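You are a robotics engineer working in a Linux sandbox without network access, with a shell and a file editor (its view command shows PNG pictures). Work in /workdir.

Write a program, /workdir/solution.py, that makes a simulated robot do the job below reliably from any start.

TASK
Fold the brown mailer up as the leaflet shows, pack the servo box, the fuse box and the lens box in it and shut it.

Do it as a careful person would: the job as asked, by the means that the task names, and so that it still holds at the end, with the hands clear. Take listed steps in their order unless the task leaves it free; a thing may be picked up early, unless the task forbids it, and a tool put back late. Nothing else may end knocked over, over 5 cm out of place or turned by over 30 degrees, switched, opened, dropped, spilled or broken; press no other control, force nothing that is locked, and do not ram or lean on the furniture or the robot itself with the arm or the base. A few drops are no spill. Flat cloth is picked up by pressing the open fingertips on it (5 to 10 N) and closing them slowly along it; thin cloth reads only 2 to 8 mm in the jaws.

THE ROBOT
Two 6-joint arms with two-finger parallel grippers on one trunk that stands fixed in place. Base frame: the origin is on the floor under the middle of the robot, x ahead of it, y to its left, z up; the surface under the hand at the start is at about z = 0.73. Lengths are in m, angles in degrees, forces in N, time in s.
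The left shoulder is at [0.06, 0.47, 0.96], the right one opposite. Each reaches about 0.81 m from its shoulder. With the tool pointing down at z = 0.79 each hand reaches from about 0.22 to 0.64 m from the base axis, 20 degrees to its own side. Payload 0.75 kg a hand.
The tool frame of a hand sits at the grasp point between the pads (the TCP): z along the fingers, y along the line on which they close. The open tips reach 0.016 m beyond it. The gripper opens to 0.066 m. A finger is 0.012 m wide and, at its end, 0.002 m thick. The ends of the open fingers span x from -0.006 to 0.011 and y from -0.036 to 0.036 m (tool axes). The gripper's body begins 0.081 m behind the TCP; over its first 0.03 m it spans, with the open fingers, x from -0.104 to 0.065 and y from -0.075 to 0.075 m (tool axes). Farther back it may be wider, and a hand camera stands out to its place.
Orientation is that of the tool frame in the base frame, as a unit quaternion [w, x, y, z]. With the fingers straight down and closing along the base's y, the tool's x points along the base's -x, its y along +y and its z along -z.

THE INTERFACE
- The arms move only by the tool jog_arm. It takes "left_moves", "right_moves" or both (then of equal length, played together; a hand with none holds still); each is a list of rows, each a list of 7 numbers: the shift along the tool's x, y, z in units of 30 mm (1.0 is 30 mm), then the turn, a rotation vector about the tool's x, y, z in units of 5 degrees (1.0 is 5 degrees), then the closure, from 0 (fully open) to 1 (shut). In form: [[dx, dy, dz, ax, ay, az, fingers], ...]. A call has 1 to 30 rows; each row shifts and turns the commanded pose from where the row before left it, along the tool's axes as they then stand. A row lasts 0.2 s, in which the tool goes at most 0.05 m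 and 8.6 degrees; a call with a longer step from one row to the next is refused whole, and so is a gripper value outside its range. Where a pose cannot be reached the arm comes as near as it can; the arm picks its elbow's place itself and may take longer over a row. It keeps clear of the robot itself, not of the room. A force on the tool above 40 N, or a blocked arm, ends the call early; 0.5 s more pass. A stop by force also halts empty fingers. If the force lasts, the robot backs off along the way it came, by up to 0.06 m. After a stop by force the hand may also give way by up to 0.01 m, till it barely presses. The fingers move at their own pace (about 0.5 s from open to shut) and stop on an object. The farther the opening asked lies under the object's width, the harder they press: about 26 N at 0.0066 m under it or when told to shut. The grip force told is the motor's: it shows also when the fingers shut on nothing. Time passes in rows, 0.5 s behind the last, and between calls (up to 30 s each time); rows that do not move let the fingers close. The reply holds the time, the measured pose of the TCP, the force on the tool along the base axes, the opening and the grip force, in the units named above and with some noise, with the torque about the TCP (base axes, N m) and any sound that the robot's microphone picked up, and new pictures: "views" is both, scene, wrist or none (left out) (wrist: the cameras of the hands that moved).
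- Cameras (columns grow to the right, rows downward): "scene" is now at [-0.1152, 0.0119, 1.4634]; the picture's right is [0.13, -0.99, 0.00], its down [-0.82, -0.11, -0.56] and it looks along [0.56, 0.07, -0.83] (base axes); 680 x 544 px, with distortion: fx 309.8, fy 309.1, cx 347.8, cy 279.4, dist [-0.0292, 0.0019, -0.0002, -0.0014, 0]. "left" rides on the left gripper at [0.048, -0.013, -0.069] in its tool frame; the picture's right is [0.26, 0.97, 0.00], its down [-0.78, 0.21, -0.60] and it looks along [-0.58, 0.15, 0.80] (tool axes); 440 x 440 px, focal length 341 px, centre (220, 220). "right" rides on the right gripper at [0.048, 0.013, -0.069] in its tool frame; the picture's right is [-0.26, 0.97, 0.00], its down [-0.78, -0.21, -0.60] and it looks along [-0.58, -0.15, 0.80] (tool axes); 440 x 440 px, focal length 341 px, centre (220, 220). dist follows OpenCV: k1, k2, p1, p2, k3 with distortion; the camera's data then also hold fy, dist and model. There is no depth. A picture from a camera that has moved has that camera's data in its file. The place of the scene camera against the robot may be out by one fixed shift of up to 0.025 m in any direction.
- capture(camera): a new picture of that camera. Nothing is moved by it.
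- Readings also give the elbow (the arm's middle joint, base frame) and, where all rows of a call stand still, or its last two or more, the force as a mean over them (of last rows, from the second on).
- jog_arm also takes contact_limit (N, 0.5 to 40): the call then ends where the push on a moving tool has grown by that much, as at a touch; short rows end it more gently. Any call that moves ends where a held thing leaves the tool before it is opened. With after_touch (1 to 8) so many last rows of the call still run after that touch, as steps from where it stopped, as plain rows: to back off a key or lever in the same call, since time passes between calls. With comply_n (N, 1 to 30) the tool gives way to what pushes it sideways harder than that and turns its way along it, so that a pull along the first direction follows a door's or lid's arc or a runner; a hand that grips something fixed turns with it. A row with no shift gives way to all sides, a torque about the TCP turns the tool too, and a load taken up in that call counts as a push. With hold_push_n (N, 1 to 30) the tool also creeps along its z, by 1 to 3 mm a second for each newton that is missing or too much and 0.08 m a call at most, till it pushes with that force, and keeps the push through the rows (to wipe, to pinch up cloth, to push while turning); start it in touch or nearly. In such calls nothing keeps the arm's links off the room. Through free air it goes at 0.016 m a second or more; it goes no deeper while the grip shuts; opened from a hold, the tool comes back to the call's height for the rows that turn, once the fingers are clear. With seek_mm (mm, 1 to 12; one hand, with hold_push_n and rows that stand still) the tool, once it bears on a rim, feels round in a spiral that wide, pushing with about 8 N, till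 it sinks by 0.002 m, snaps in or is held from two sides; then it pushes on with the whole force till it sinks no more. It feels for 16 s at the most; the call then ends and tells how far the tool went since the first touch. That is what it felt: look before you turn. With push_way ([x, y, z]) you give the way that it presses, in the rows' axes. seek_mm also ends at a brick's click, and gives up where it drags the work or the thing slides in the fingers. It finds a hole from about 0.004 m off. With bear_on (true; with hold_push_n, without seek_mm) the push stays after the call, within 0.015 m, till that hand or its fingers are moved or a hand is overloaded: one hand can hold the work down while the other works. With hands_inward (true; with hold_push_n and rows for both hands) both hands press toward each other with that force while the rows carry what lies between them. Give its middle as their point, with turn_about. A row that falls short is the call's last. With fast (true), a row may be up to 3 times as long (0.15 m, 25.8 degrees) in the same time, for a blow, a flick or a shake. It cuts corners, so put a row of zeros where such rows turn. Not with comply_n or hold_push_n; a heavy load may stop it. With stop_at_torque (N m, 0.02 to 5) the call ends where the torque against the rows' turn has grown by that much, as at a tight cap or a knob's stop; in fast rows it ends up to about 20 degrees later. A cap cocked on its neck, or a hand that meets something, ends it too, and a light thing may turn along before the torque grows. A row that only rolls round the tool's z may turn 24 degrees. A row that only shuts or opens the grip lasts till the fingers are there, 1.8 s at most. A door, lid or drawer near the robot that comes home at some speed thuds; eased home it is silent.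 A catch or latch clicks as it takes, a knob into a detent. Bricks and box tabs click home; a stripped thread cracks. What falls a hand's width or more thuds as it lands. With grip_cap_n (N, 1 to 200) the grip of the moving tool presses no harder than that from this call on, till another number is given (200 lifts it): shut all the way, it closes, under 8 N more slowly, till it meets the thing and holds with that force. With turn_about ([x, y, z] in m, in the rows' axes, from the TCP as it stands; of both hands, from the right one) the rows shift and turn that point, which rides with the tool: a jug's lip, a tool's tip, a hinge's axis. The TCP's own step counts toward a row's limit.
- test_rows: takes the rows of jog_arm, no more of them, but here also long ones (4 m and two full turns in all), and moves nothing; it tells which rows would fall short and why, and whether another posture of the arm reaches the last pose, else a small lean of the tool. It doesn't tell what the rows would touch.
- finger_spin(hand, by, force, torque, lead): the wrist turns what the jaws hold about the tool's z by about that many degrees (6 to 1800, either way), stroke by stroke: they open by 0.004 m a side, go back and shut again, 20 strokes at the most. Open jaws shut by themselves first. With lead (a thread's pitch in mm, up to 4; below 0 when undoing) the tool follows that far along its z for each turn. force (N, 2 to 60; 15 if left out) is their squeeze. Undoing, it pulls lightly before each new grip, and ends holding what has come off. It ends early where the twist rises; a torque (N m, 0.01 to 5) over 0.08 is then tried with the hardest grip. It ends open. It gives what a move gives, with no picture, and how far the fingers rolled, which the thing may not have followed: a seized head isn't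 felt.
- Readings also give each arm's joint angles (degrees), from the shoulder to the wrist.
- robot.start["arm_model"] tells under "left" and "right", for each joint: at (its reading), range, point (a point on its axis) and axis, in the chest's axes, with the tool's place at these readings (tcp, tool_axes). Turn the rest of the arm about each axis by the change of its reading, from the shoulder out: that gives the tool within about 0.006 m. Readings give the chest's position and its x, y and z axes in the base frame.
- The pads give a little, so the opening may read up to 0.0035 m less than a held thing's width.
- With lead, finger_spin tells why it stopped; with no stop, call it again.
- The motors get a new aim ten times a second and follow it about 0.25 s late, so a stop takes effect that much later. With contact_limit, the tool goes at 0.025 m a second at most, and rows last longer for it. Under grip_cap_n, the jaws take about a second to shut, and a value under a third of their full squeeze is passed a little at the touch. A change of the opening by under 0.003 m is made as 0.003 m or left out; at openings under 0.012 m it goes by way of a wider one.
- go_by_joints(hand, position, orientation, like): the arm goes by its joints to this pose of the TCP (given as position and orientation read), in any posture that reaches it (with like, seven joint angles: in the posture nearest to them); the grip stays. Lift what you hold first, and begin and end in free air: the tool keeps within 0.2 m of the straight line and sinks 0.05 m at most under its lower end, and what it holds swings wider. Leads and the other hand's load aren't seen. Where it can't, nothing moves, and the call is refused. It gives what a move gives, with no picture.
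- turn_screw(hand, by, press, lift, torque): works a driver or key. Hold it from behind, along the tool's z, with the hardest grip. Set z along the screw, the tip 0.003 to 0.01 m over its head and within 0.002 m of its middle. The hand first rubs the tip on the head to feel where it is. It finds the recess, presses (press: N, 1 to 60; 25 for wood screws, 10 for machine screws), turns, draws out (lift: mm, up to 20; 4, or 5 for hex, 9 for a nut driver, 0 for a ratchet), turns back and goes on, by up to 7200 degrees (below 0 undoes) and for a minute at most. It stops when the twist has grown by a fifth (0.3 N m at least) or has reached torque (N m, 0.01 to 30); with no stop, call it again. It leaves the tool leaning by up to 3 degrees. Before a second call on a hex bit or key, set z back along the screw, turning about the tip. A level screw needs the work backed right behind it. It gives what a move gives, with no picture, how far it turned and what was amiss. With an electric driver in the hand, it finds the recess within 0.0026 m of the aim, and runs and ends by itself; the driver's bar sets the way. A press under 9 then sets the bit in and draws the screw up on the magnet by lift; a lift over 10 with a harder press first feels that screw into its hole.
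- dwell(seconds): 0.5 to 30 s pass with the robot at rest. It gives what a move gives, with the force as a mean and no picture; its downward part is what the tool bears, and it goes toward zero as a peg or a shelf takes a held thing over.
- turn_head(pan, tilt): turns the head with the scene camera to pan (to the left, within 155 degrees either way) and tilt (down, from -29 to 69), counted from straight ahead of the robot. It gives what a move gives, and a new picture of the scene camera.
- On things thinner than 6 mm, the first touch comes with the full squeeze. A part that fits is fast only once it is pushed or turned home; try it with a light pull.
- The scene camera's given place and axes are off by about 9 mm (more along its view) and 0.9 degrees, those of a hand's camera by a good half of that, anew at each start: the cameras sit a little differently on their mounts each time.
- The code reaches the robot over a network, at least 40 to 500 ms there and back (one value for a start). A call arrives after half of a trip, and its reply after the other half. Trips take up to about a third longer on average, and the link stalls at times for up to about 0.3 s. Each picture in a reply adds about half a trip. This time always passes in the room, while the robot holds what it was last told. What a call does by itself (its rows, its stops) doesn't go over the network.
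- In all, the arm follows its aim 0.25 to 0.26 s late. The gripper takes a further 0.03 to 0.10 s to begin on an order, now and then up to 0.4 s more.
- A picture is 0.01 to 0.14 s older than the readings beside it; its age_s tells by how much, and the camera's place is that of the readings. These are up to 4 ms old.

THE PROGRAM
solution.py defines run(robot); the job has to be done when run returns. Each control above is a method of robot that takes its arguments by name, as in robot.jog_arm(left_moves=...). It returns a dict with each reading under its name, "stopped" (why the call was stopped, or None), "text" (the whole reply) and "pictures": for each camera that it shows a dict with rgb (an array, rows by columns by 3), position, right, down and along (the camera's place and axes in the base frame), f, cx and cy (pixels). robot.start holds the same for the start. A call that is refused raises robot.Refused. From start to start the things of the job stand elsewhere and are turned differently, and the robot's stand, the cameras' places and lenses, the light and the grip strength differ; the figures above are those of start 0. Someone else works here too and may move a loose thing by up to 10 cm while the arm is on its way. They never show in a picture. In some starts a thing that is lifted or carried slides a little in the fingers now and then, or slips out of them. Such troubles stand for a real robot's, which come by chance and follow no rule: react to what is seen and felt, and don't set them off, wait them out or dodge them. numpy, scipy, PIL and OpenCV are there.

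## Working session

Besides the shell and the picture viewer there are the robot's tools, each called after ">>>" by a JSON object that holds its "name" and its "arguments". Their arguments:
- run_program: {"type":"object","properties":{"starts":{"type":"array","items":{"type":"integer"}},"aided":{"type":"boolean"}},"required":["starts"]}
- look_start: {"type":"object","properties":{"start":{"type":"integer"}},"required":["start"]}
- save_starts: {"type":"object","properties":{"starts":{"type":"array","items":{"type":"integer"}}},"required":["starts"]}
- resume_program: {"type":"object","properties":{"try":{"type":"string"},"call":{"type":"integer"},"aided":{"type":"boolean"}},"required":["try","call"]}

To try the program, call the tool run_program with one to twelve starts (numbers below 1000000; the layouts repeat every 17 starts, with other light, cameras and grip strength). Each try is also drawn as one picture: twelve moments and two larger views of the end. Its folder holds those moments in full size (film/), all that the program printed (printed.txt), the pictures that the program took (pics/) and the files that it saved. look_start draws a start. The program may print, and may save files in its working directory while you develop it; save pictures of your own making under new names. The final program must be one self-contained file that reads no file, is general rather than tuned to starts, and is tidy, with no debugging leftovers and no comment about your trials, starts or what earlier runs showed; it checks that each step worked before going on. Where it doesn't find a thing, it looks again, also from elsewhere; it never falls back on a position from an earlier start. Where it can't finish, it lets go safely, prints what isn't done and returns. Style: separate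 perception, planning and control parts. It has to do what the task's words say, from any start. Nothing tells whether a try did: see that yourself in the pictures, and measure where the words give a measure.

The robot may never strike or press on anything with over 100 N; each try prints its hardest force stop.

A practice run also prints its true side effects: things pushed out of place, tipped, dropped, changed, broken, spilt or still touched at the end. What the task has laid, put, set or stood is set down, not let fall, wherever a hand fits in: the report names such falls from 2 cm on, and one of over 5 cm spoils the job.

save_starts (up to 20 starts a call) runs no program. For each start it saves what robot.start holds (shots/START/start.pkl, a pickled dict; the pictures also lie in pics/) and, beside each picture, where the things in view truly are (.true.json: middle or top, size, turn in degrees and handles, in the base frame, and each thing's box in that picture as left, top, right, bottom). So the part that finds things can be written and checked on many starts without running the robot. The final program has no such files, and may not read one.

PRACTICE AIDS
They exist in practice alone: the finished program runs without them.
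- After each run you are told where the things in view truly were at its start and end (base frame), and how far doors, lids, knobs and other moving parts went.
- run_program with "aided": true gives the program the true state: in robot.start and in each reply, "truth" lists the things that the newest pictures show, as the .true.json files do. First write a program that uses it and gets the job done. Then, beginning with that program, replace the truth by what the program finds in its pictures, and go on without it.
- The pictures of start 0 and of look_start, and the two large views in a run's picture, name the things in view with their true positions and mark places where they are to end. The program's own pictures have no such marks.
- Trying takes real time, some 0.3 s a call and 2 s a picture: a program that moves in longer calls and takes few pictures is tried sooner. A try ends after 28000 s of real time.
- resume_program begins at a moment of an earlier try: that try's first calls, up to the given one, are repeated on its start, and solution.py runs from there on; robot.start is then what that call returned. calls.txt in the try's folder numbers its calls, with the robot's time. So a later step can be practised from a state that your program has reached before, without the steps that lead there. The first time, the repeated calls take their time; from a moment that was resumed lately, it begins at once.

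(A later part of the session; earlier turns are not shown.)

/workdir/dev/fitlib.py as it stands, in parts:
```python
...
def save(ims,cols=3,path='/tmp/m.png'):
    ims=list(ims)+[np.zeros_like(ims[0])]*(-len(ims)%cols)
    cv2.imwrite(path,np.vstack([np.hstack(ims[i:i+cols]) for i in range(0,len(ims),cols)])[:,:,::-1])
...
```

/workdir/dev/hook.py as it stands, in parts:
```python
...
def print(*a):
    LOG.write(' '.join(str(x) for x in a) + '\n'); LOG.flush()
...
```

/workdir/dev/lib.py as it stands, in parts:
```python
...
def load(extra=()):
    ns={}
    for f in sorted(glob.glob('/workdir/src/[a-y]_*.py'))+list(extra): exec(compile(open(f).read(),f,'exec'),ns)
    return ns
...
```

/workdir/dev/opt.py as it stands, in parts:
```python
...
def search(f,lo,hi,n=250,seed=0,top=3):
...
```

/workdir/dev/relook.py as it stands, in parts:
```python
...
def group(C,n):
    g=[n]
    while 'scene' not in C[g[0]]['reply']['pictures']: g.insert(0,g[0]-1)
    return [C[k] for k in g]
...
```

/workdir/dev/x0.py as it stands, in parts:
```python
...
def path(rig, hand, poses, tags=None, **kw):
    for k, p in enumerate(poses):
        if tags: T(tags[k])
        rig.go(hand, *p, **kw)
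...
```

```bash
cd /workdir; python3 - <<'X'
import glob,os
from PIL import Image,ImageDraw
r='runs/104_start129'
ps=sorted((int(os.path.basename(p).split('_')[0]),p) for p in glob.glob(r+'/pics/*_scene.png'))
ps=ps[-30:]
print([n for n,p in ps])
W,H=256,200
a=Image.new('RGB',(5*W,6*H))
for i,(n,p) in enumerate(ps):
    im=Image.open(p).convert('RGB').crop((230,130,486,330)); ImageDraw.Draw(im).text((4,4),str(n),fill='red'); a.paste(im,(i%5*W,i//5*H))
a.save('/tmp/a.png')
X
tail -130 runs/104_start129/calls.txt | awk '{printf "%s:%s:%s ", $1,$2,substr($4,1,3)}'
```

```text
[754, 757, 760, 773, 776, 790, 803, 808, 815, 822, 836, 839, 843, 865, 868, 877, 879, 882, 885, 890, 893, 896, 900, 907, 909, 912, 915, 920, 923, 927]
770:2008.2:jog 771:2015.0:jog 772:2016.9:jog 773:2017.2:cap 774:2017.8:cap 775:2031.9:jog 776:2033.3:jog 777:2034.8:jog 778:2043.3:jog 779:2048.2:jog 780:2048.5:cap 781:2049.1:cap 782:2051.9:jog 783:2053.4:jog 784:2054.5:jog 785:2056.1:jog 786:2061.5:jog 787:2061.8:cap 788:2062.4:cap 789:2065.4:jog 790:2066.6:jog 791:2068.5:jog 792:2070.2:jog 793:2072.2:jog 794:2074.1:jog 795:2075.7:jog 796:2077.4:jog 797:2088.2:dwe 798:2091.5:jog 799:2092.9:jog 800:2101.2:jog 801:2101.6:cap 802:2102.1:cap 803:2111.7:jog 804:2112.1:cap 805:2112.6:cap 806:2128.1:jog 807:2133.5:jog 808:2133.8:cap 809:2134.4:cap 810:2137.3:jog 811:2139.2:jog 812:2140.8:jog 813:2142.5:jog 814:2143.8:jog 815:2145.1:jog 816:2146.9:jog 817:2148.1:jog 818:2149.4:jog 819:2150.7:jog 820:2152.4:jog 821:2154.8:jog 822:2156.9:jog 823:2158.0:jog 824:2159.0:jog 825:2169.9:dwe 826:2171.6:jog 827:2173.5:jog 828:2177.9:jog 829:2183.7:jog 830:2184.0:cap 831:2184.6:cap 832:2196.8:jog 833:2197.2:cap 834:2197.7:cap 835:2209.6:jog 836:2210.8:jog 837:2212.7:jog 838:2218.6:jog 839:2219.7:go_ 840:2220.8:jog 841:2222.0:go_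 842:2222.4:cap 843:2228.2:jog 844:2228.6:cap 845:2229.2:cap 846:2241.2:jog 847:2241.5:cap 848:2242.1:cap 849:2261.3:jog 850:2261.6:cap 851:2262.1:cap 852:2287.6:jog 853:2288.9:jog 854:2294.1:jog 855:2294.5:cap 856:2295.1:cap 857:2306.1:jog 858:2306.5:cap 859:2307.0:cap 860:2324.6:jog 861:2325.0:cap 862:2325.6:cap 863:2348.1:jog 864:2350.9:jog 865:2351.3:cap 866:2351.9:cap 867:2377.2:jog 868:2378.3:jog 869:2379.4:go_ 870:2380.6:jog 871:2381.7:go_ 872:2382.0:cap 873:2387.8:jog 874:2388.1:cap 875:2388.6:cap 876:2399.5:jog 877:2399.9:cap 878:2400.4:cap 879:2417.5:jog 880:2417.9:cap 881:2418.4:cap 882:2441.0:jog 883:2442.4:jog 884:2448.0:jog 885:2448.4:cap 886:2448.9:cap 887:2457.8:jog 888:2458.1:cap 889:2458.6:cap 890:2473.5:jog 891:2474.8:jog 892:2475.2:cap 893:2475.8:cap 894:2492.8:jog 895:2494.6:jog 896:2495.7:jog 897:2496.8:go_ 898:2497.9:jog 899:2499.0:go_ 
```

View /tmp/a.png

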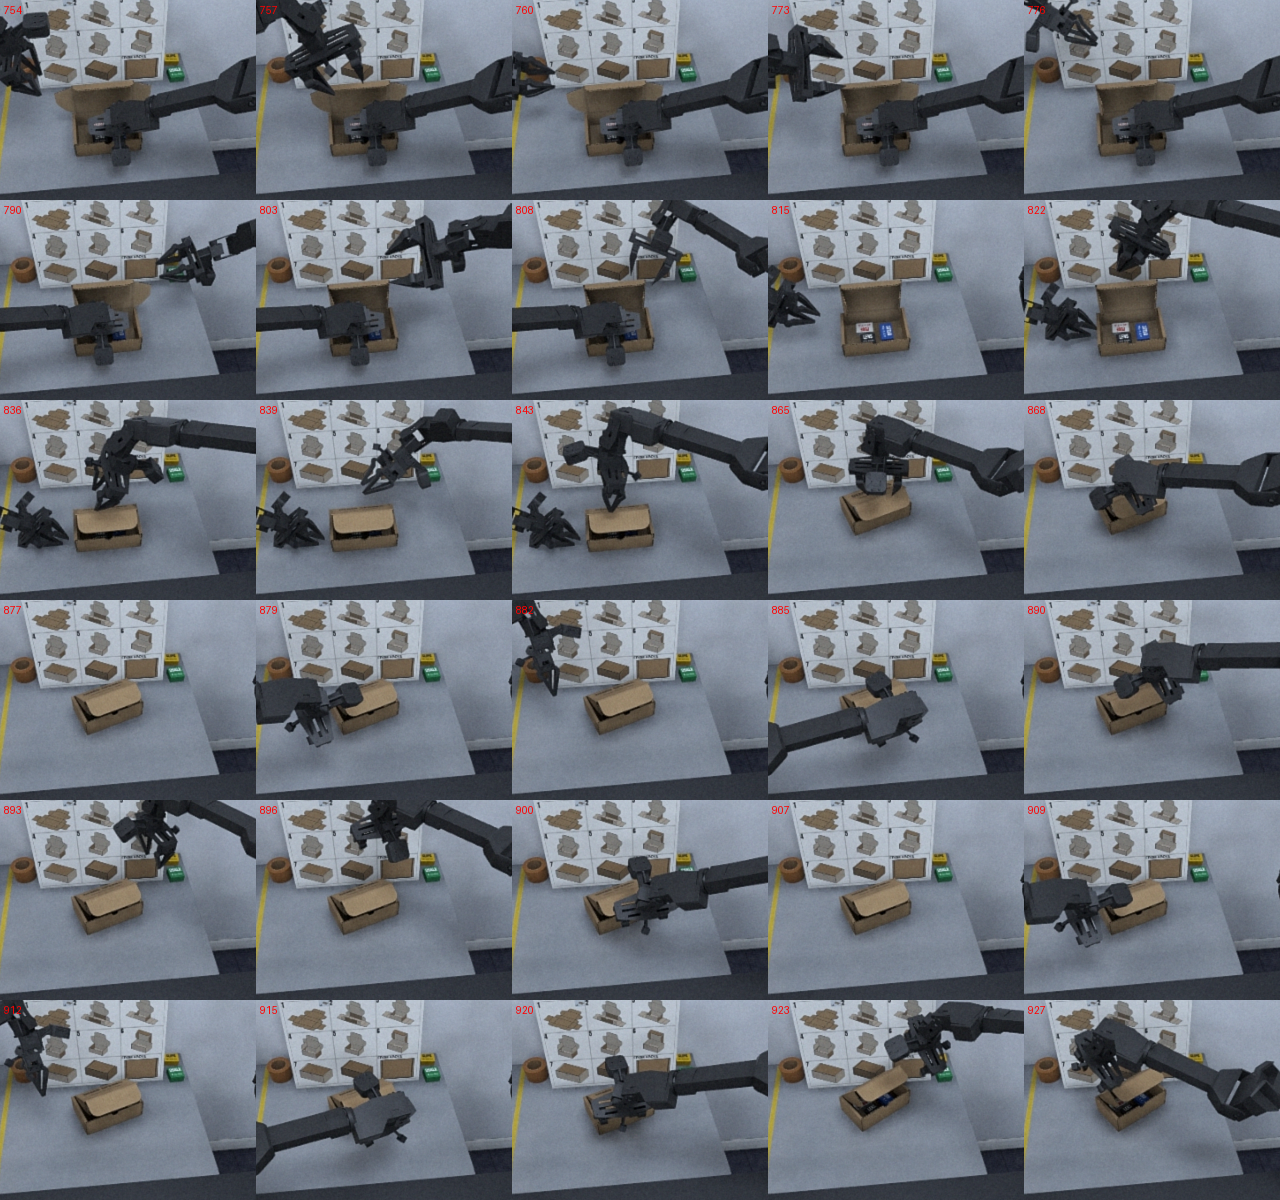

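```bash
cd /workdir; cat dev/hook.py; cat /tmp/rolls.py | head -40
```

```text
import pickle, base64, zlib, sys, time as _time, traceback
np.set_printoptions(precision=1, suppress=True, linewidth=200)
LOG = open('log.txt', 'w')
_print = print
def print(*a):
    LOG.write(' '.join(str(x) for x in a) + '\n'); LOG.flush()
def fmt(v, n=0): return ','.join(f'{x:.{n}f}' for x in v)
TRUE_NAME = {'front': 'front wall', 'back': 'back wall', 'lid': 'lid', 'tuck': 'tuck flap'}
for _s in SIDE:
    TRUE_NAME.update({_s + ' front ear': _s + ' front ear', _s + ' back ear': _s + ' back ear', _s + ' wing': _s + ' lid wing',
                      _s + ' outer': _s + ' outer wall', _s + ' top': _s + ' wall top', _s + ' inner': _s + ' inner wall'})
def short(n): return ''.join(w[0] for w in n.split())
class Dev:
    calls = 0; truth = {}; seen = set(); derived = set(); log = []; step = 0; job = None
def absorb(r):
    Dev.seen = set(); Dev.derived = set()
    for t in r.get('truth', []):
        n = t['name'].replace('brown mailer ', ''); Dev.truth[n] = t; Dev.seen.add(n)
    m = Dev.truth.get('brown mailer')
    for w, sign in (('front', -1), ('back', 1)):
        ears = [Dev.truth[f'{s} {w} ear'] for s in SIDE if f'{s} {w} ear' in Dev.seen]
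        if m and ears and w + ' wall' not in Dev.seen and Dev.truth.get(w + ' wall', {}).get('now', 0) > 30:
            a = np.mean([vec(*e['axis']) * np.sign(e['axis'][2]) for e in ears], 0); u = rot(Z, m['yaw'] + 90) @ X
            Dev.truth[w + ' wall'] = dict(Dev.truth[w + ' wall'], now=round(float(np.degrees(np.arctan2(a[2], sign * a @ u))), 1)); Dev.derived.add(w + ' wall')
def true_folds(seen=False): return {n: Dev.truth[t]['now'] for n, t in TRUE_NAME.items() if t in Dev.truth and (not seen or t in Dev.seen | Dev.derived)}
def true_text():
    m = Dev.truth.get('brown mailer')
    if not m: return ''
    return f"M{fmt(1000*vec(*m['centre'][:2]))},{wrap(m['yaw']+90, 360):.0f}" + (f",t{m['tilt']:.0f} " if m['tilt'] > 0.9 else ' ') + ' '.join(f"{short(n)}={a:.0f}" for n, a in true_folds(True).items() if abs(a) > 1.9)
SKIP = {'call', 'play', 'follow', 'move', 'go', 'view', 'act', '<lambda>', 'ensure', 'reach_fold', '<listcomp>', 'run', '<module>', 'logged_look', 'checked_ensure', 'logged_move', 'shift', 'command_by_joints', 'main', 'logged_sight'}
def tag():
    names, f = [], sys._getframe(1)
    while f:
        if f.f_code.co_filename == tag.__code__.co_filename and f.f_code.co_name not in SKIP: names.append(f.f_code.co_name)
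        f = f.f_back
    return '/'.join(names[::-1][1:][-3:])
_call = Rig.call
def call(self, name, **kw):
    r = _call(self, name, **kw); Dev.calls += 1; absorb(r)
    hands = [h for h in SIDE if h + '_moves' in kw]
    Dev.log.append(dict(n=Dev.calls, name=name, reply={k: (v if k != 'pictures' else {c: {a: b for a, b in p.items() if a != 'rgb'} for c, p in v.items()}) for k, v in r.items() if k not in ('truth',)}, truth=dict(Dev.truth), seen=set(Dev.seen), x=self.belief.x.copy(), cov=self.belief.cov.copy() if name == 'capture' else None,
                        arms={h: (self.arms[h].joints.copy(), self.arms[h].slack.copy(), self.arms[h].push.copy()) for h in hands}, tag=tag()))
    extra = [l[:110] for l in r['text'].split('\n') if not l.startswith(('time', 'left_', 'right_', 'chest', 'head pan', 'left joints allow', 'right joints allow')) and 'stops so far' not in l]
    if name == 'capture': Dev.pictures.append((kw['camera'], true_folds(True))); return r
    out = f"#{Dev.calls} {tag()}"
    for h in hands:
        out += f" {h[0]}:{fmt(1000*self.belief.axes.T@(self.tip(h)-self.belief.origin))} e{fmt(1000*self.lag(h))} F{fmt(r[h+'_contact_force'])} w{1000*self.opening(h):.1f}/{r[h+'_finger_force']:.0f}"
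    print(out, '|', true_text(), *(['!!'] + extra if extra and name == 'jog_arm' else []))
    return r
Rig.call = call
Dev.pictures = []
def true_pose(b):
    m = Dev.truth['brown mailer']; src = [vec(0, 0)]; dst = [vec(*m['centre'][:2])]
    piv = {'front': (-56.5, 0), 'back': (56.5, 0), 'left outer': (0, 93), 'right outer': (0, -93)}
    for n, p in piv.items():
        if TRUE_NAME[n] in Dev.seen: src.append(vec(*p) * MM); dst.append(vec(*Dev.truth[TRUE_NAME[n]]['pivot'][:2]))
    src, dst = np.array(src), np.array(dst); a, c = src - src.mean(0), dst - dst.mean(0); y0 = np.radians(m['yaw'] + 90)
    yaw = np.arctan2((a[:, 0] * c[:, 1] - a[:, 1] * c[:, 0]).sum() + 0.004 * np.sin(y0), (a * c).sum() + 0.004 * np.cos(y0))
    return vec(*(dst.mean(0) - turn(Z, yaw)[:2, :2] @ src.mean(0)), yaw)
_look = Skills.look
def logged_look(self, *hands, **kw):
    Dev.pictures = []; t = _time.process_time(); o = _look(self, *hands, **kw); b = self.belief
    seen = {}
    for _, folds in Dev.pictures: seen.update(folds)
    text = ''
    if 'brown mailer' in Dev.truth:
        d = b.x[POSE] - true_pose(b); text = f"dP{fmt(1000*d[:2],1)},{np.degrees(wrap(d[2])):.1f} "
    for n in HINGES:
        true = seen.get(n); s = np.degrees(b.spread(FOLD[n]))
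        if n in b.settled and (true is None or abs(b.fold(n) - true) < 12): continue
        if true is not None and abs(b.fold(n) - true) > 2.5:
            text += f"{short(n)}={b.fold(n):.0f}~{s:.0f}({true:.0f})! "
            if abs(b.fold(n) - true) > max(5, 3 * s):
                text += 'FALSE '
                if CHEAT: b.expect(n, true, 2)
        elif s > 3: text += f"{short(n)}={b.fold(n):.0f}~{s:.0f} "
    print(f"#{Dev.calls} LOOK {tag()} {','.join(hands)} {_time.process_time()-t:.1f}s {text}" + (f"unseen {set(('scene',)+hands)-o.seen} " if len(o.seen) <= len(hands) else '') + (f"missed {[short(m) for m in o.missed]}" if o.missed else ''))
    return o
Skills.look = logged_look
_sight = Boxes.sight_box
def logged_sight(self, hand, name, near):
    ok = _sight(self, hand, name, near); t = next((t for n, t in Dev.truth.items() if n.startswith(name)), None); text = ''
    if ok: box = self.boxes[name]; text = f"{fmt(1000*box.place[:2])},{box.yaw:.0f}"
    if t: text += f" true {fmt(1000*vec(*t['centre']))},{t['yaw']:.0f}" + (f" tilt {t['tilt']:.0f}" if t.get('tilt', 0) > 1 else '')
    print(f"#{Dev.calls} SIGHT {tag()} {hand} {name} {ok} {text}")
    return ok
Boxes.sight_box = logged_sight
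def checkpoint(job, name):
    rig = job.rig
    arms = {h: dict(a.__dict__, goal=tuple(a.goal), command=tuple(a.command)) for h, a in rig.arms.items()}
    views = {c: dict(v.__dict__, rgb=v.rgb.shape, smooth=None) for c, v in job.last_views.items()}
    extra = {k: v for k, v in job.__dict__.items() if k not in ('rig', 'belief', 'bay', 'boxes', 'last_views')}
    pickle.dump(dict(time=rig.reply['time'], calls=Dev.calls, step=Dev.step, truth=Dev.truth, belief=rig.belief.__dict__, arms=arms, clicks=rig.clicks, views=views, extra=extra,
                     bay=job.bay and tuple(job.bay), boxes={n: tuple(b) for n, b in job.boxes.items()}), open(f'state_{Dev.calls}.pkl', 'wb'))
    print(f"== {Dev.calls} t={rig.reply['time']:.0f} {name}", true_text())
class Abort(Exception): pass
Dev.tries = {}; Dev.first = 0; BUDGET = 1100; RETRIES = 2
_ensure = Skills.ensure
def checked_ensure(self, aim, done, act, *a, **kw):
    def main():
        Dev.tries[aim] = Dev.tries.get(aim, 0) + 1
        checkpoint(self, aim)
        if Dev.calls - Dev.first > BUDGET or (Dev.tries[aim] > RETRIES and not aim.startswith(('move', 'tow', 'fold the back part', 'pack'))): raise Abort(aim)
        act()
    return _ensure(self, aim, done, main, *a, **kw)
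Skills.ensure = checked_ensure
def begin(robot):
    job = Job(robot); rig = job.rig
    if STATES and robot.start['time'] > 1:
        s = pickle.loads(zlib.decompress(base64.b64decode(STATES[min(STATES, key=lambda t: abs(t - robot.start['time']))])))
        Dev.calls, Dev.truth, Dev.step, rig.clicks = s['calls'], s['truth'], s['step'], s['clicks']; rig.belief.__dict__.update(s['belief']); job.__dict__.update(s['extra'])
        for h, a in s['arms'].items(): rig.arms[h].__dict__.update(a, goal=Pose(*a['goal']), command=Pose(*a['command']))
        job.bay = s['bay'] and Bay(*s['bay']); job.boxes = {n: Box(*b) for n, b in s['boxes'].items()}
        for c, v in s['views'].items():
            job.last_views[c] = View.__new__(View); job.last_views[c].__dict__.update(v, rgb=np.zeros(v['rgb'], np.uint8))
    absorb(robot.start); Dev.first = Dev.calls
    return job
def run(robot):
    job = Dev.job = begin(robot); steps = job.steps(); result = 'DONE'
    try:
        for Dev.step in range(Dev.step, min(UPTO, len(steps))):
            checkpoint(job, 'STEP ' + steps[Dev.step][0]); steps[Dev.step][1]()
        Dev.step += 1; checkpoint(job, 'END')
        if UPTO >= len(steps): job.let_go()
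    except (Failure, Abort) as failure:
        result = f'STOPPED in {steps[min(Dev.step, len(steps) - 1)][0]}: {failure}'
    except Exception:
        print(traceback.format_exc()); result = 'CRASH'
    print('RESULT', result, f"t={job.rig.reply['time']:.0f} cpu={_time.process_time():.0f}", true_text()); _print(result)
    pickle.dump(Dev.log, open('log.pkl', 'wb'))
_move = Rig.move
def logged_move(self, paths, *a, **kw):
    if self.belief.spread(POSE)[0] < 0.02 and NEAR:
        fr = self.belief.frames(); up = [n for n in PANELS if fr[n][0][2, 2] < 0.95]; low = {}
        fine = subdivide({h: [self.goal(h)] + list(p) for h, p in paths.items()}, 0.02, 10)
        for h, path in fine.items():
            o = OTHER[h]; tree = cKDTree(body_cloud(fine[o][-1] if o in fine else self.goal(o)))
            for p in path:
                B = body_cloud(p); g = {short(n): panel_gap(fr, n, B) for n in up}
                g['table'] = B[:, 2].min() - TABLE; g['hand'] = tree.query(B[::3], distance_upper_bound=0.03)[0].min()
                g['plate'] = np.hypot(np.maximum(B[:, 0] - 0.18, 0), np.maximum(B[:, 2] - 0.83, 0)).min()
                for k, v in g.items(): low[h[0] + ':' + k] = min(low.get(h[0] + ':' + k, 1), v)
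        bad = [f'{k}={1000*v:.0f}' for k, v in low.items() if v < 0.004]
        if bad: print('   near', *bad)
    return _move(self, paths, *a, **kw)
Rig.move = logged_move
NEAR = True
CHEAT = False
import re,sys,glob
for d in sum((sorted(glob.glob(f'runs/{r}*')) for r in sys.argv[1:]),[]):
    L=open(d+'/log.txt').read().split('\n'); cur=[]; dp=''
    for i,l in enumerate(L):
        if 'LOOK' in l and 'fold_wall/approach' in l: dp=re.search(r'dP(\S+)',l).group(1)
        if ('roll_wall/' in l) and l.startswith('#'):
            m=re.search(r' ([lr]):(-?\d+),(-?\d+),(-?\d+) e(-?\d+),(-?\d+),(-?\d+)',l); h=m.group(1); s=1 if h=='l' else -1
            g=lambda k:(re.search(rf' {h}{k}=(-?\d+)',l) or [0,'0'])[1]
            cur.append(f"{s*int(m.group(3))},{m.group(4)}({s*int(m.group(6)):+d},{int(m.group(7)):+d}){g('t')}/{g('i')}")
        elif cur and l.startswith('#'):
            ok='click' in ' '.join(L[i:i+22])
            print(d[5:8],d[14:].ljust(2),h,'*' if ok else 'x',dp,len(cur),' '.join(cur[4:11])); cur=[]
```

```bash
cd /workdir; grep -n -E "hold_wall|shut_lid|tuck_in" runs/102_start41/log.txt | cut -c1-260 | head -50
```

```text
757:#788 LOOK hold_wall/bear_on/approach left 0.8s dP3.9,3.4,0.7 
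758:#789 hold_wall/bear_on/approach l:-3,97,59 e-3,-1,1 F-3,3,3 w30.0/0 | M368,-78,-5 f=90 b=90 t=54 lw=103 lo=90 lt=84 li=96 rw=103 rt=82 ri=97
759:#790 hold_wall/bear_on/land l:2,98,53 e-1,-1,2 F-3,2,4 w30.0/0 | M368,-78,-5 f=90 b=90 t=54 lw=103 lo=90 lt=84 li=96 rw=103 rt=82 ri=97
760:#791 hold_wall/bear_on/press l:-1,108,37 e-3,9,-13 F0,-1,2 w30.0/0 | M368,-78,-5 f=90 b=90 t=54 lw=103 lo=90 lt=84 li=96 rw=103 rt=82 ri=97
761:#792 hold_wall/bear_on/press l:-5,120,17 e-7,21,-32 F-0,-1,2 w30.0/0 | M368,-78,-5 f=90 b=90 t=54 lw=103 lo=90 lt=84 li=96 rbe=90 rt=82 ri=97
780:#814 tuck_in/approach/travel r:-22,24,166 e2,-2,-2 F-8,-8,-2 w56.8/0 | M386,-85,-8 f=90 b=91 l=47 t=60 lw=102 lo=90 lt=84 li=96 rw=103 rt=82 ri=97
781:#816 LOOK shut/tuck_in/approach right 1.4s dP4.3,3.7,0.7 lw=103~5 
782:#817 shut/tuck_in/approach r:-27,29,129 e0,-1,0 F2,1,2 w56.8/0 | M386,-85,-8 f=90 b=91 l=47 t=60 lw=102 lo=90 lt=84 li=96 rw=103 rt=82 ri=97
783:#818 shut/tuck_in r:-26,28,116 e3,-3,1 F7,8,-1 w54.2/0 | M389,-85,-8 f=90 b=91 l=52 t=60 lw=102 lo=90 lt=84 li=96 rw=103 rt=82 ri=97
784:#819 shut/tuck_in r:-25,27,110 e5,-3,0 F6,8,-1 w51.4/0 | M395,-86,-9 f=90 b=91 l=57 t=61 lw=102 lo=90 lt=84 li=96 rw=103 rt=82 ri=97
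785:#820 shut/tuck_in r:-22,27,107 e7,-4,1 F5,8,-2 w48.4/0 | M401,-87,-10 f=90 b=91 l=59 t=62 lw=102 lo=90 lt=84 li=96 rw=103 rt=82 ri=97
786:#821 shut/tuck_in r:-19,25,106 e8,-6,1 F6,7,-2 w45.6/0 | M408,-88,-9 f=90 b=91 l=60 t=62 lw=102 lo=90 lt=84 li=96 rw=103 rt=82 ri=97
787:#822 shut/tuck_in r:-17,25,103 e8,-6,1 F5,8,-1 w42.8/0 | M412,-89,-9 f=90 b=91 l=62 t=62 lw=102 lo=90 lt=84 li=96 rw=103 rt=82 ri=97
788:#823 shut/tuck_in r:-15,25,103 e8,-6,2 F4,7,-2 w37.8/0 | M418,-91,-10 f=90 b=91 l=62 t=63 lw=102 lo=90 lt=84 li=96 rw=103 rt=82 ri=97
789:#824 shut/tuck_in r:-18,26,96 e8,-5,0 F1,0,3 w37.8/0 | M419,-91,-10 f=90 b=91 l=66 t=63 lw=102 lo=90 lt=84 li=96 rw=103 rt=82 ri=97
790:#825 shut/tuck_in r:-20,24,91 e8,-6,0 F1,1,4 w37.6/0 | M420,-91,-10 f=90 b=91 l=68 t=63 lw=102 lo=90 lt=84 li=96 rw=103 rt=82 ri=97
791:#826 shut/tuck_in r:-22,24,85 e9,-7,0 F2,2,3 w37.8/0 | M420,-91,-10 f=90 b=91 l=70 t=63 lw=102 lo=90 lt=84 li=96 rw=103 rt=82 ri=97
792:#827 shut/tuck_in r:-24,22,79 e9,-9,0 F2,1,3 w40.8/1 | M421,-91,-10 f=90 b=91 l=73 t=62 lw=102 lo=90 lt=84 li=96 rw=103 rt=82 ri=97
793:#828 shut/tuck_in r:-42,26,80 e0,-4,-2 F-4,-7,1 w52.2/0 | M417,-89,-10 f=90 b=91 l=76 t=60 lw=102 lo=90 lt=84 li=96 rw=103 rt=82 ri=97
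795:#829 shut/tuck_in r:-44,27,60 e3,-3,4 F-1,-2,12 w52.0/0 | M417,-88,-10 f=91 b=91 l=87 t=44 lw=102 lo=90 lt=84 li=96 rw=103 rt=82 ri=97
797:#830 shut/tuck_in/press r:-44,27,60 e3,-3,3 F-0,-3,10 w52.8/1 | M417,-88,-10 f=91 b=91 l=87 t=43 lw=102 lo=90 lt=84 li=96 rw=103 rt=82 ri=97
799:#831 shut/tuck_in/press r:-45,27,60 e2,-3,4 F2,-1,14 w53.2/3 | M417,-88,-10 f=91 b=91 l=87 t=42 lw=102 lo=90 lt=84 li=96 rw=103 rt=82 ri=97
800:#832 shut/tuck_in/wait | M417,-88,-10 f=91 b=91 l=87 t=38 lw=102 lo=90 lt=84 li=96 rw=103 rt=82 ri=97
801:#833 shut/tuck_in/retire r:-59,17,136 e1,-0,2 F5,6,-2 w52.0/0 | M413,-87,-9 f=91 b=91 l=54 t=48 lw=102 lo=90 lt=84 li=96 rw=103 rt=82 ri=97
811:#845 LOOK hold_wall/bear_on/approach left 2.3s dP3.8,4.0,0.5 lw=99~6(102)! rw=102~6 
812:#846 hold_wall/bear_on/approach l:-5,97,60 e-5,-0,2 F-5,4,3 w30.0/0 | M416,-92,-7 f=91 b=91 l=54 t=54 lw=102 lo=90 lt=84 li=96 rw=103 ro=90 rt=82 ri=97
813:#847 hold_wall/bear_on/land l:2,98,53 e-3,-0,3 F-6,4,3 w30.0/0 | M416,-92,-7 f=91 b=91 l=54 t=54 lw=102 lo=90 lt=84 li=96 rw=103 ro=90 rt=82 ri=97
814:#848 hold_wall/bear_on/press l:2,101,47 e-2,2,-3 F0,-1,10 w31.8/4 | M416,-92,-7 f=91 b=91 l=54 t=54 lw=102 lo=90 lt=84 li=96 rw=103 ro=90 rt=82 ri=97
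815:#849 hold_wall/bear_on/press l:2,101,46 e-2,2,-4 F-0,-1,20 w34.0/9 | M416,-92,-7 f=91 b=91 l=54 t=54 lw=102 lo=90 lt=84 li=96 rw=103 ro=90 rt=82 ri=97
816:#850 tuck_in/approach/travel r:-46,33,177 e-13,6,17 F-6,-7,-1 w58.0/0 | M416,-92,-7 f=91 b=91 l=54 t=54 lw=102 lo=90 lt=84 li=96 rw=103 ro=90 rt=82 ri=97
817:#851 tuck_in/approach/travel r:-31,25,159 e1,-1,-0 F-8,-8,-1 w58.0/0 | M416,-92,-7 f=91 b=91 l=54 t=54 lw=102 lo=90 lt=84 li=96 rw=103 ro=90 rt=82 ri=97
818:#853 LOOK shut/tuck_in/approach right 4.1s dP4.2,3.9,0.6 lw=99~6(102)! rw=103~6 
819:#854 shut/tuck_in/approach r:-34,27,121 e0,-3,1 F0,1,3 w58.0/0 | M416,-92,-7 f=91 b=91 l=54 t=54 lw=102 lo=90 lt=84 li=96 ro=90 rt=82
820:#855 shut/tuck_in r:-30,27,111 e2,-3,0 F7,7,-1 w55.2/0 | M416,-92,-7 f=91 b=91 l=57 t=57 lw=102 lo=90 lt=84 li=96 ro=90 rt=82
821:#856 shut/tuck_in r:-29,28,110 e1,-2,1 F4,7,-1 w51.4/1 | M416,-92,-7 f=91 b=90 l=58 t=60 lw=102 lo=90 lt=84 li=96 ro=90 rt=82
822:#857 shut/tuck_in r:-29,28,108 e1,-2,1 F4,8,-1 w48.8/1 | M416,-92,-7 f=91 b=90 l=61 t=69 lw=102 lo=90 lt=84 li=96 ro=90 rt=82
823:#858 shut/tuck_in r:-28,28,105 e-0,-2,0 F3,6,-1 w45.8/1 | M417,-92,-7 f=91 b=89 l=63 t=80 lw=102 lo=90 lt=84 li=96 ro=90 rt=82
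824:#859 shut/tuck_in r:-27,29,102 e-1,-1,0 F2,6,-1 w41.8/2 | M417,-92,-7 f=91 b=88 l=65 t=90 lw=102 lo=90 lt=84 li=96 ro=90 rt=82
825:#860 shut/tuck_in r:-27,29,102 e-2,-1,1 F-0,6,0 w38.4/2 | M417,-92,-7 f=91 b=87 l=66 t=97 lw=102 lo=90 lt=84 li=96 ro=90 rt=82
826:#861 shut/tuck_in r:-28,31,101 e-1,1,6 F-2,3,4 w38.0/1 | M417,-92,-7 f=90 b=87 l=66 t=98 lw=102 lo=90 lt=84 li=96 ro=90 rt=82
827:#862 shut/tuck_in r:-31,32,92 e-2,2,1 F-4,1,6 w38.0/1 | M417,-92,-7 f=90 b=87 l=66 t=100 lw=102 lo=90 lt=84 li=96 ro=90 rt=82
828:#863 shut/tuck_in r:-31,32,91 e0,2,6 F-4,1,10 w38.8/3 | M417,-92,-7 f=90 b=87 l=66 t=100 lw=102 lo=90 lt=84 li=96 ro=90 rt=82
829:#864 shut/tuck_in r:-32,32,90 e2,2,11 F-4,-1,14 w40.0/5 | M417,-92,-7 f=91 b=87 l=66 t=101 lw=102 lo=90 lt=84 li=96 ro=90 rt=82
830:#865 shut/tuck_in r:-42,26,80 e1,-4,-2 F-5,-7,2 w52.4/1 | M418,-92,-6 f=89 b=89 l=74 t=100 lw=102 lo=90 lt=84 li=96 ro=90 rt=82
831:#866 shut/tuck_in r:-47,27,54 e0,-3,-3 F1,-1,5 w52.4/0 | M418,-92,-6 f=89 b=90 l=92 t=88 lw=102 lo=90 lt=84 li=96 ro=90 rt=82
832:#867 shut/tuck_in/press r:-48,26,54 e-0,-3,-3 F2,2,3 w52.6/1 | M418,-92,-7 f=89 b=91 l=92 t=88 lw=102 lo=90 lt=84 li=96 ro=90 rt=82
833:#868 shut/tuck_in/press r:-48,26,53 e-1,-3,-3 F4,4,9 w52.8/1 | M418,-92,-7 f=89 b=91 l=92 t=88 lw=102 lo=90 lt=84 li=96 ro=90 rt=82
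834:#869 shut/tuck_in/wait | M418,-92,-7 f=89 b=91 l=91 t=88 lw=102 lo=90 lt=84 li=96 ro=90 rt=82
835:#870 shut/tuck_in/retire r:-59,18,134 e1,0,-0 F5,7,-2 w52.2/0 | M418,-92,-7 f=89 b=91 l=91 t=88 lw=102 lo=90 lt=84 li=96 ro=90 rt=82
```

```bash
cd /workdir; cat > /tmp/holds.py <<'X'
import re,sys,glob
for d in sum((sorted(glob.glob(f'runs/{r}*')) for r in sys.argv[1:]),[]):
    try: L=open(d+'/log.txt').read().split('\n')
    except FileNotFoundError: continue
    cur=[]; dp=''
    for i,l in enumerate(L):
        if 'LOOK' in l and 'hold_wall' in l: dp=re.search(r'dP(\S+)',l).group(1); continue
        if ('hold_wall/' in l) and l.startswith('#'):
            m=re.search(r' ([lr]):(-?\d+),(-?\d+),(-?\d+) e(-?\d+),(-?\d+),(-?\d+) F\S+,(-?\d+) w(\S+)',l); h=m.group(1); s=1 if h=='l' else -1
            cur.append(f"{m.group(2)},{s*int(m.group(3))},{m.group(4)}({s*int(m.group(6)):+d},{int(m.group(7)):+d})F{m.group(8)}"); top=(re.search(rf' {h}t=(-?\d+)',l) or [0,'?'])[1]; z=int(m.group(7))
        elif cur and l.startswith('#'):
            print(d[5:8],d[14:].ljust(2),h,'SLIP' if z<-9 else '    ',dp.ljust(14),top,' '.join(cur[-4:])); cur=[]
X
python3 /tmp/holds.py 09 10 | cut -c1-170
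```

```text
090 11 r      0.8,-3.1,-0.5  92 -3,98,58(+0,+0)F3 2,99,51(+1,+1)F3 4,99,50(+1,+0)F11 4,99,49(+1,-1)F24
090 12 r      5.3,-1.1,-0.6  94 -1,97,59(-1,+1)F3 1,97,52(-2,+2)F3 0,99,49(+0,-1)F11 1,99,48(-1,-2)F26
090 12 r      6.4,0.6,-0.4   94 -1,99,60(+1,+2)F2 1,97,50(+0,+0)F4 1,98,48(+1,-2)F11 2,98,48(+1,-2)F24
090 12 r      5.2,-0.4,-0.0  95 -4,98,58(+0,+0)F4 3,99,51(+0,+0)F3 3,99,49(+1,-1)F12 3,100,48(+1,-2)F29
090 13 r      2.7,0.6,0.1    94 -2,100,56(+2,-2)F3 2,98,48(+2,-2)F4 3,98,47(+2,-3)F12 3,98,45(+2,-4)F26
090 13 r      2.3,0.2,0.4    93 -3,98,58(+0,+0)F3 1,98,50(+0,+0)F4 2,100,46(+2,-4)F10 5,104,44(+5,-6)F22
090 13 r      4.2,0.9,0.2    92 -4,97,57(-1,-1)F3 2,99,51(+0,+1)F3 2,102,45(+3,-5)F8 5,105,44(+5,-6)F21
090 15 r      11.0,4.5,0.5   89 -2,98,60(+0,+2)F4 1,98,53(+0,+3)F4 2,101,48(+3,-2)F7 5,103,47(+5,-3)F20
090 4  r      5.7,-0.5,0.0   91 -1,98,59(+0,+0)F4 -0,97,51(+0,+1)F4 1,98,48(+1,-2)F10 1,99,47(+1,-3)F22
090 6  r      6.1,5.2,0.3    95 0,100,58(+2,+0)F3 1,99,50(+3,-1)F5 2,99,48(+3,-2)F13 2,100,47(+4,-3)F24
090 9  r      4.8,-0.1,-0.2  82 -3,101,58(+3,+0)F4 1,97,50(+2,+0)F3 1,98,49(+3,-1)F11 2,98,48(+2,-1)F24
091 0  r      -4.3,-0.6,-0.2 95 -2,100,58(+2,+0)F4 1,97,50(+0,+0)F4 2,97,48(+1,-2)F12 2,97,47(+1,-3)F22
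091 1  l      5.2,3.5,0.4    95 -2,98,58(+0,-1)F3 1,96,49(-1,-1)F4 3,98,47(+0,-3)F10 3,98,46(+0,-4)F21
091 10 l      -3.3,-5.8,-0.1 95 -4,101,56(+3,-2)F4 1,96,49(+1,-1)F5 1,97,48(+1,-2)F11 1,97,46(+1,-3)F24
091 12 l      3.7,-0.5,0.4   86 0,99,59(+1,+1)F4 -1,97,52(-1,+1)F4 -1,98,48(+1,-2)F9 -0,99,47(+1,-2)F22
091 13 l      3.8,1.4,0.5    94 -4,98,60(+0,+2)F3 1,97,51(-1,+1)F4 1,99,48(+1,-2)F10 1,99,47(+1,-3)F22
091 14 r      2.0,3.6,0.3    95 -2,99,57(+1,-1)F4 2,97,50(+0,+0)F3 3,98,48(+0,-2)F10 3,99,47(+1,-3)F24
091 16 l      2.8,-0.5,-0.1  95 -3,99,58(+1,-1)F3 2,96,52(-1,+2)F4 3,98,48(+0,-2)F10 3,98,47(+1,-3)F23
091 5  r      8.1,1.9,0.1    95 -3,99,61(+1,+3)F3 -1,97,53(+0,+3)F4 -1,99,49(+2,-1)F10 -0,99,47(+2,-2)F25
091 7  l      3.9,2.8,0.1    85 -1,99,59(+1,+1)F3 0,98,51(+0,+1)F4 0,99,47(+2,-3)F8 1,99,46(+2,-4)F22
091 8  r      1.0,-0.3,-0.1  94 -5,100,58(+1,+0)F4 2,97,51(+1,+1)F4 3,98,48(+2,-2)F13 3,99,46(+2,-4)F25
092 11 r      1.3,-2.9,-0.9  94 -3,96,58(-2,+0)F4 3,99,51(-1,+1)F3 3,100,49(+0,-1)F10 4,100,48(+0,-2)F24
092 16 l      0.6,0.6,0.5    90 0,97,60(-1,+2)F4 1,97,52(-2,+2)F4 1,99,48(+0,-2)F9 2,100,47(+1,-2)F21
092 2  l      5.7,1.6,0.8    95 -3,98,58(+0,+0)F3 0,97,51(-1,+1)F4 0,99,47(+0,-3)F10 1,99,46(+0,-4)F22
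092 3  r      1.7,-1.2,-0.9  95 -0,99,57(+1,-1)F3 1,97,51(+0,+1)F4 1,98,48(+0,-1)F11 2,98,47(+1,-3)F22
092 4  r      5.6,0.2,-0.3   95 -1,98,58(+0,+0)F4 -0,96,51(-1,+1)F4 -0,97,48(+0,-2)F10 -0,98,47(+0,-3)F23
092 7  l      4.4,2.4,0.7    94 -2,100,59(+2,+1)F3 -0,96,51(-1,+1)F3 1,98,47(+2,-3)F9 2,98,45(+2,-4)F21
092 9  r      4.7,-0.1,-0.2  94 -2,100,58(+2,+0)F4 1,97,50(+1,+0)F4 1,98,48(+1,-2)F10 2,98,47(+1,-2)F22
100 19 l      4.5,2.4,0.6    94 -0,99,59(+1,+1)F4 0,96,51(-1,+1)F3 0,97,47(+0,-3)F10 0,98,46(+0,-4)F22
100 20 r      0.6,-2.5,-0.5  91 -2,98,58(+0,-1)F3 1,99,50(+1,+0)F2 2,99,47(+1,-3)F12 2,99,46(+1,-3)F25
100 22 r      8.0,0.7,-0.1   94 -2,99,57(+1,-2)F4 0,97,50(+0,+0)F5 0,98,49(+0,-1)F13 1,98,48(+0,-2)F25
100 25 r      2.3,-3.3,-0.6  91 -2,96,59(-1,+1)F4 0,98,51(-1,+1)F4 0,100,47(+0,-3)F10 1,100,46(+0,-4)F23
100 26 r      3.7,0.9,-0.0   94 -3,99,57(+1,-2)F3 0,97,50(+0,+0)F4 -0,98,48(+1,-2)F12 0,98,47(+1,-3)F25
100 30 l      2.5,-2.7,0.1   95 -2,99,59(+1,+0)F4 -1,97,49(-1,-1)F4 -0,98,47(+1,-3)F11 0,98,46(+0,-3)F23
100 32 r      10.6,4.5,-0.0  94 -4,100,57(+2,-1)F3 1,97,51(+1,+1)F4 1,99,48(+2,-2)F9 1,99,47(+3,-3)F21
101 17 r      -3.3,0.2,-0.0  88 -4,97,58(-1,+0)F4 1,98,50(-1,+0)F5 2,99,49(+0,-1)F8 3,99,48(+0,-2)F23
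101 21 r      3.9,-1.2,-0.1  87 1,97,59(-1,+1)F4 1,97,52(-1,+2)F3 -1,99,47(+1,-3)F11 -0,100,46(+1,-3)F22
101 23 r      5.5,3.8,0.0    95 -2,99,58(+1,+0)F4 -1,96,50(-1,+0)F4 -1,97,48(+0,-2)F11 -1,98,47(+1,-3)F25
101 24 l      3.7,2.0,0.4    86 -1,97,58(-1,+0)F4 1,98,51(-1,+1)F4 2,100,47(+1,-3)F9 2,101,46(+1,-3)F21
101 24 l      2.9,2.0,0.1    85 -1,97,59(-1,+0)F4 1,97,51(-1,+1)F4 1,99,47(+0,-3)F9 1,99,46(+0,-4)F19
101 27 l      -4.7,-3.3,0.5  90 -5,97,58(-1,+0)F3 1,98,50(-1,+0)F5 1,99,47(+0,-3)F11 1,99,46(+0,-3)F22
101 28 r      0.9,-2.4,-0.2  90 -3,98,58(+0,+0)F4 3,98,51(+0,+1)F3 3,99,49(+1,-2)F10 3,99,48(+1,-2)F22
101 29 l      4.1,-0.4,0.0   85 -2,99,59(+1,+1)F3 1,97,52(+0,+2)F4 0,98,48(+1,-2)F8 1,99,47(+1,-2)F24
101 31 r      1.6,4.3,0.3    91 -1,98,58(+0,+0)F4 0,98,50(-1,+0)F4 1,99,48(+0,-2)F10 1,99,48(+0,-2)F23
101 33 l      0.6,2.9,0.6    91 -2,99,61(+1,+2)F4 -0,97,53(+0,+2)F4 1,100,48(+3,-2)F9 2,101,47(+4,-3)F20
101 33 l      0.1,2.6,0.5    90 -1,99,61(+1,+3)F3 1,98,52(+1,+2)F4 1,100,48(+3,-2)F8 1,100,47(+3,-3)F22
101 35 l      7.9,4.7,0.6    95 -3,97,57(-1,-2)F4 2,97,50(-2,-1)F4 2,98,47(-1,-3)F8 2,100,46(+1,-4)F24
101 37 r      1.6,-1.6,-0.7  94 -3,97,55(-1,-3)F3 1,99,49(+0,-1)F4 2,99,48(+0,-2)F10 2,99,47(+0,-3)F25
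102 28 r      0.4,-1.7,-0.5  94 -2,99,58(+1,+0)F3 1,97,50(+0,+0)F4 1,98,49(+1,-2)F11 2,98,47(+1,-3)F24
102 32 r      11.1,4.2,0.3   92 -1,98,56(+0,-2)F3 -1,98,50(-1,-1)F4 0,100,47(+1,-3)F9 0,100,47(+2,-3)F26
102 34 r      -2.9,-2.0,-0.3 94 -4,101,58(+3,+0)F3 2,96,49(+1,-1)F6 3,96,48(+0,-2)F10 3,96,47(+1,-3)F23
102 36 l      6.4,-0.1,0.7   95 -4,99,56(+1,-2)F4 1,96,49(-1,-1)F4 1,97,47(+0,-3)F10 2,98,45(+1,-5)F25
102 38 r      6.0,-1.1,-0.0  95 0,99,58(+1,-1)F3 -1,96,51(-1,+1)F2 -1,97,48(+0,-2)F10 -1,98,47(+1,-3)F22
102 39 r      8.7,-0.4,-0.0  93 0,100,58(+2,+0)F5 1,97,50(+1,+0)F4 2,98,49(+2,-1)F12 2,98,48(+2,-2)F24
102 40 r      5.7,5.1,0.4    95 -3,100,58(+2,+0)F4 1,96,50(+0,+0)F4 1,97,49(+1,-1)F11 1,98,48(+1,-2)F24
102 41 l SLIP 3.9,3.4,0.7    84 -3,97,59(-1,+1)F3 2,98,53(-1,+2)F4 -1,108,37(+9,-13)F2 -5,120,17(+21,-32)F2
102 41 l      3.8,4.0,0.5    84 -5,97,60(+0,+2)F3 2,98,53(+0,+3)F3 2,101,47(+2,-3)F10 2,101,46(+2,-4)F20
102 42 r      1.4,-0.3,-0.3  94 -1,99,57(+1,-1)F4 -0,97,49(+0,-1)F4 -0,98,47(+1,-3)F12 -0,97,47(+0,-3)F25
102 43 r      4.0,0.2,0.0    91 -4,98,57(+0,-1)F4 2,98,50(+0,+0)F4 2,99,48(+1,-2)F13 3,99,47(+0,-3)F25
102 44 l      -3.9,-3.8,0.0  90 -3,97,57(-1,-1)F3 2,98,49(-1,-1)F4 2,98,48(-1,-2)F12 3,98,47(-2,-2)F23
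102 47 l      5.2,-2.0,0.3   94 -1,98,56(+0,-2)F2 1,97,49(-2,-1)F4 2,98,47(-1,-3)F11 2,98,47(-1,-3)F24
```

```bash
cd /workdir; python3 - <<'X'
import glob,os
from PIL import Image,ImageDraw
W,H=183,150
rs=['103_start113','103_start121','104_start213','104_start214','104_start126','103_start114']
a=Image.new('RGB',(7*W,len(rs)*H))
import json,numpy as np
for j,r in enumerate(rs):
    ps=sorted((int(os.path.basename(p).split('_')[0]),p) for p in glob.glob('runs/'+r+'/pics/*_scene.png'))
    ps=ps[-14:][::2] if 0 else ps[-11:-4]
    for i,(n,p) in enumerate(ps):
        c=json.load(open(p[:-4]+'.json')); 
        g=lambda *k: next(c[x] for x in k if x in c)
        d=np.array([0.39,0,0.79])-np.array(g('position')); u=c['cx']+c['f']*(d@c['right'])/(d@c['along']); v=c['cy']+c['f']*(d@c['down'])/(d@c['along'])
        im=Image.open(p).convert('RGB').crop((int(u-W/2),int(v-H/2),int(u-W/2)+W,int(v-H/2)+H)); ImageDraw.Draw(im).text((4,4),r[-3:]+' '+str(n),fill='red'); a.paste(im,(i*W,j*H))
a.save('/tmp/a.png')
X
```

```text
(no output)
```

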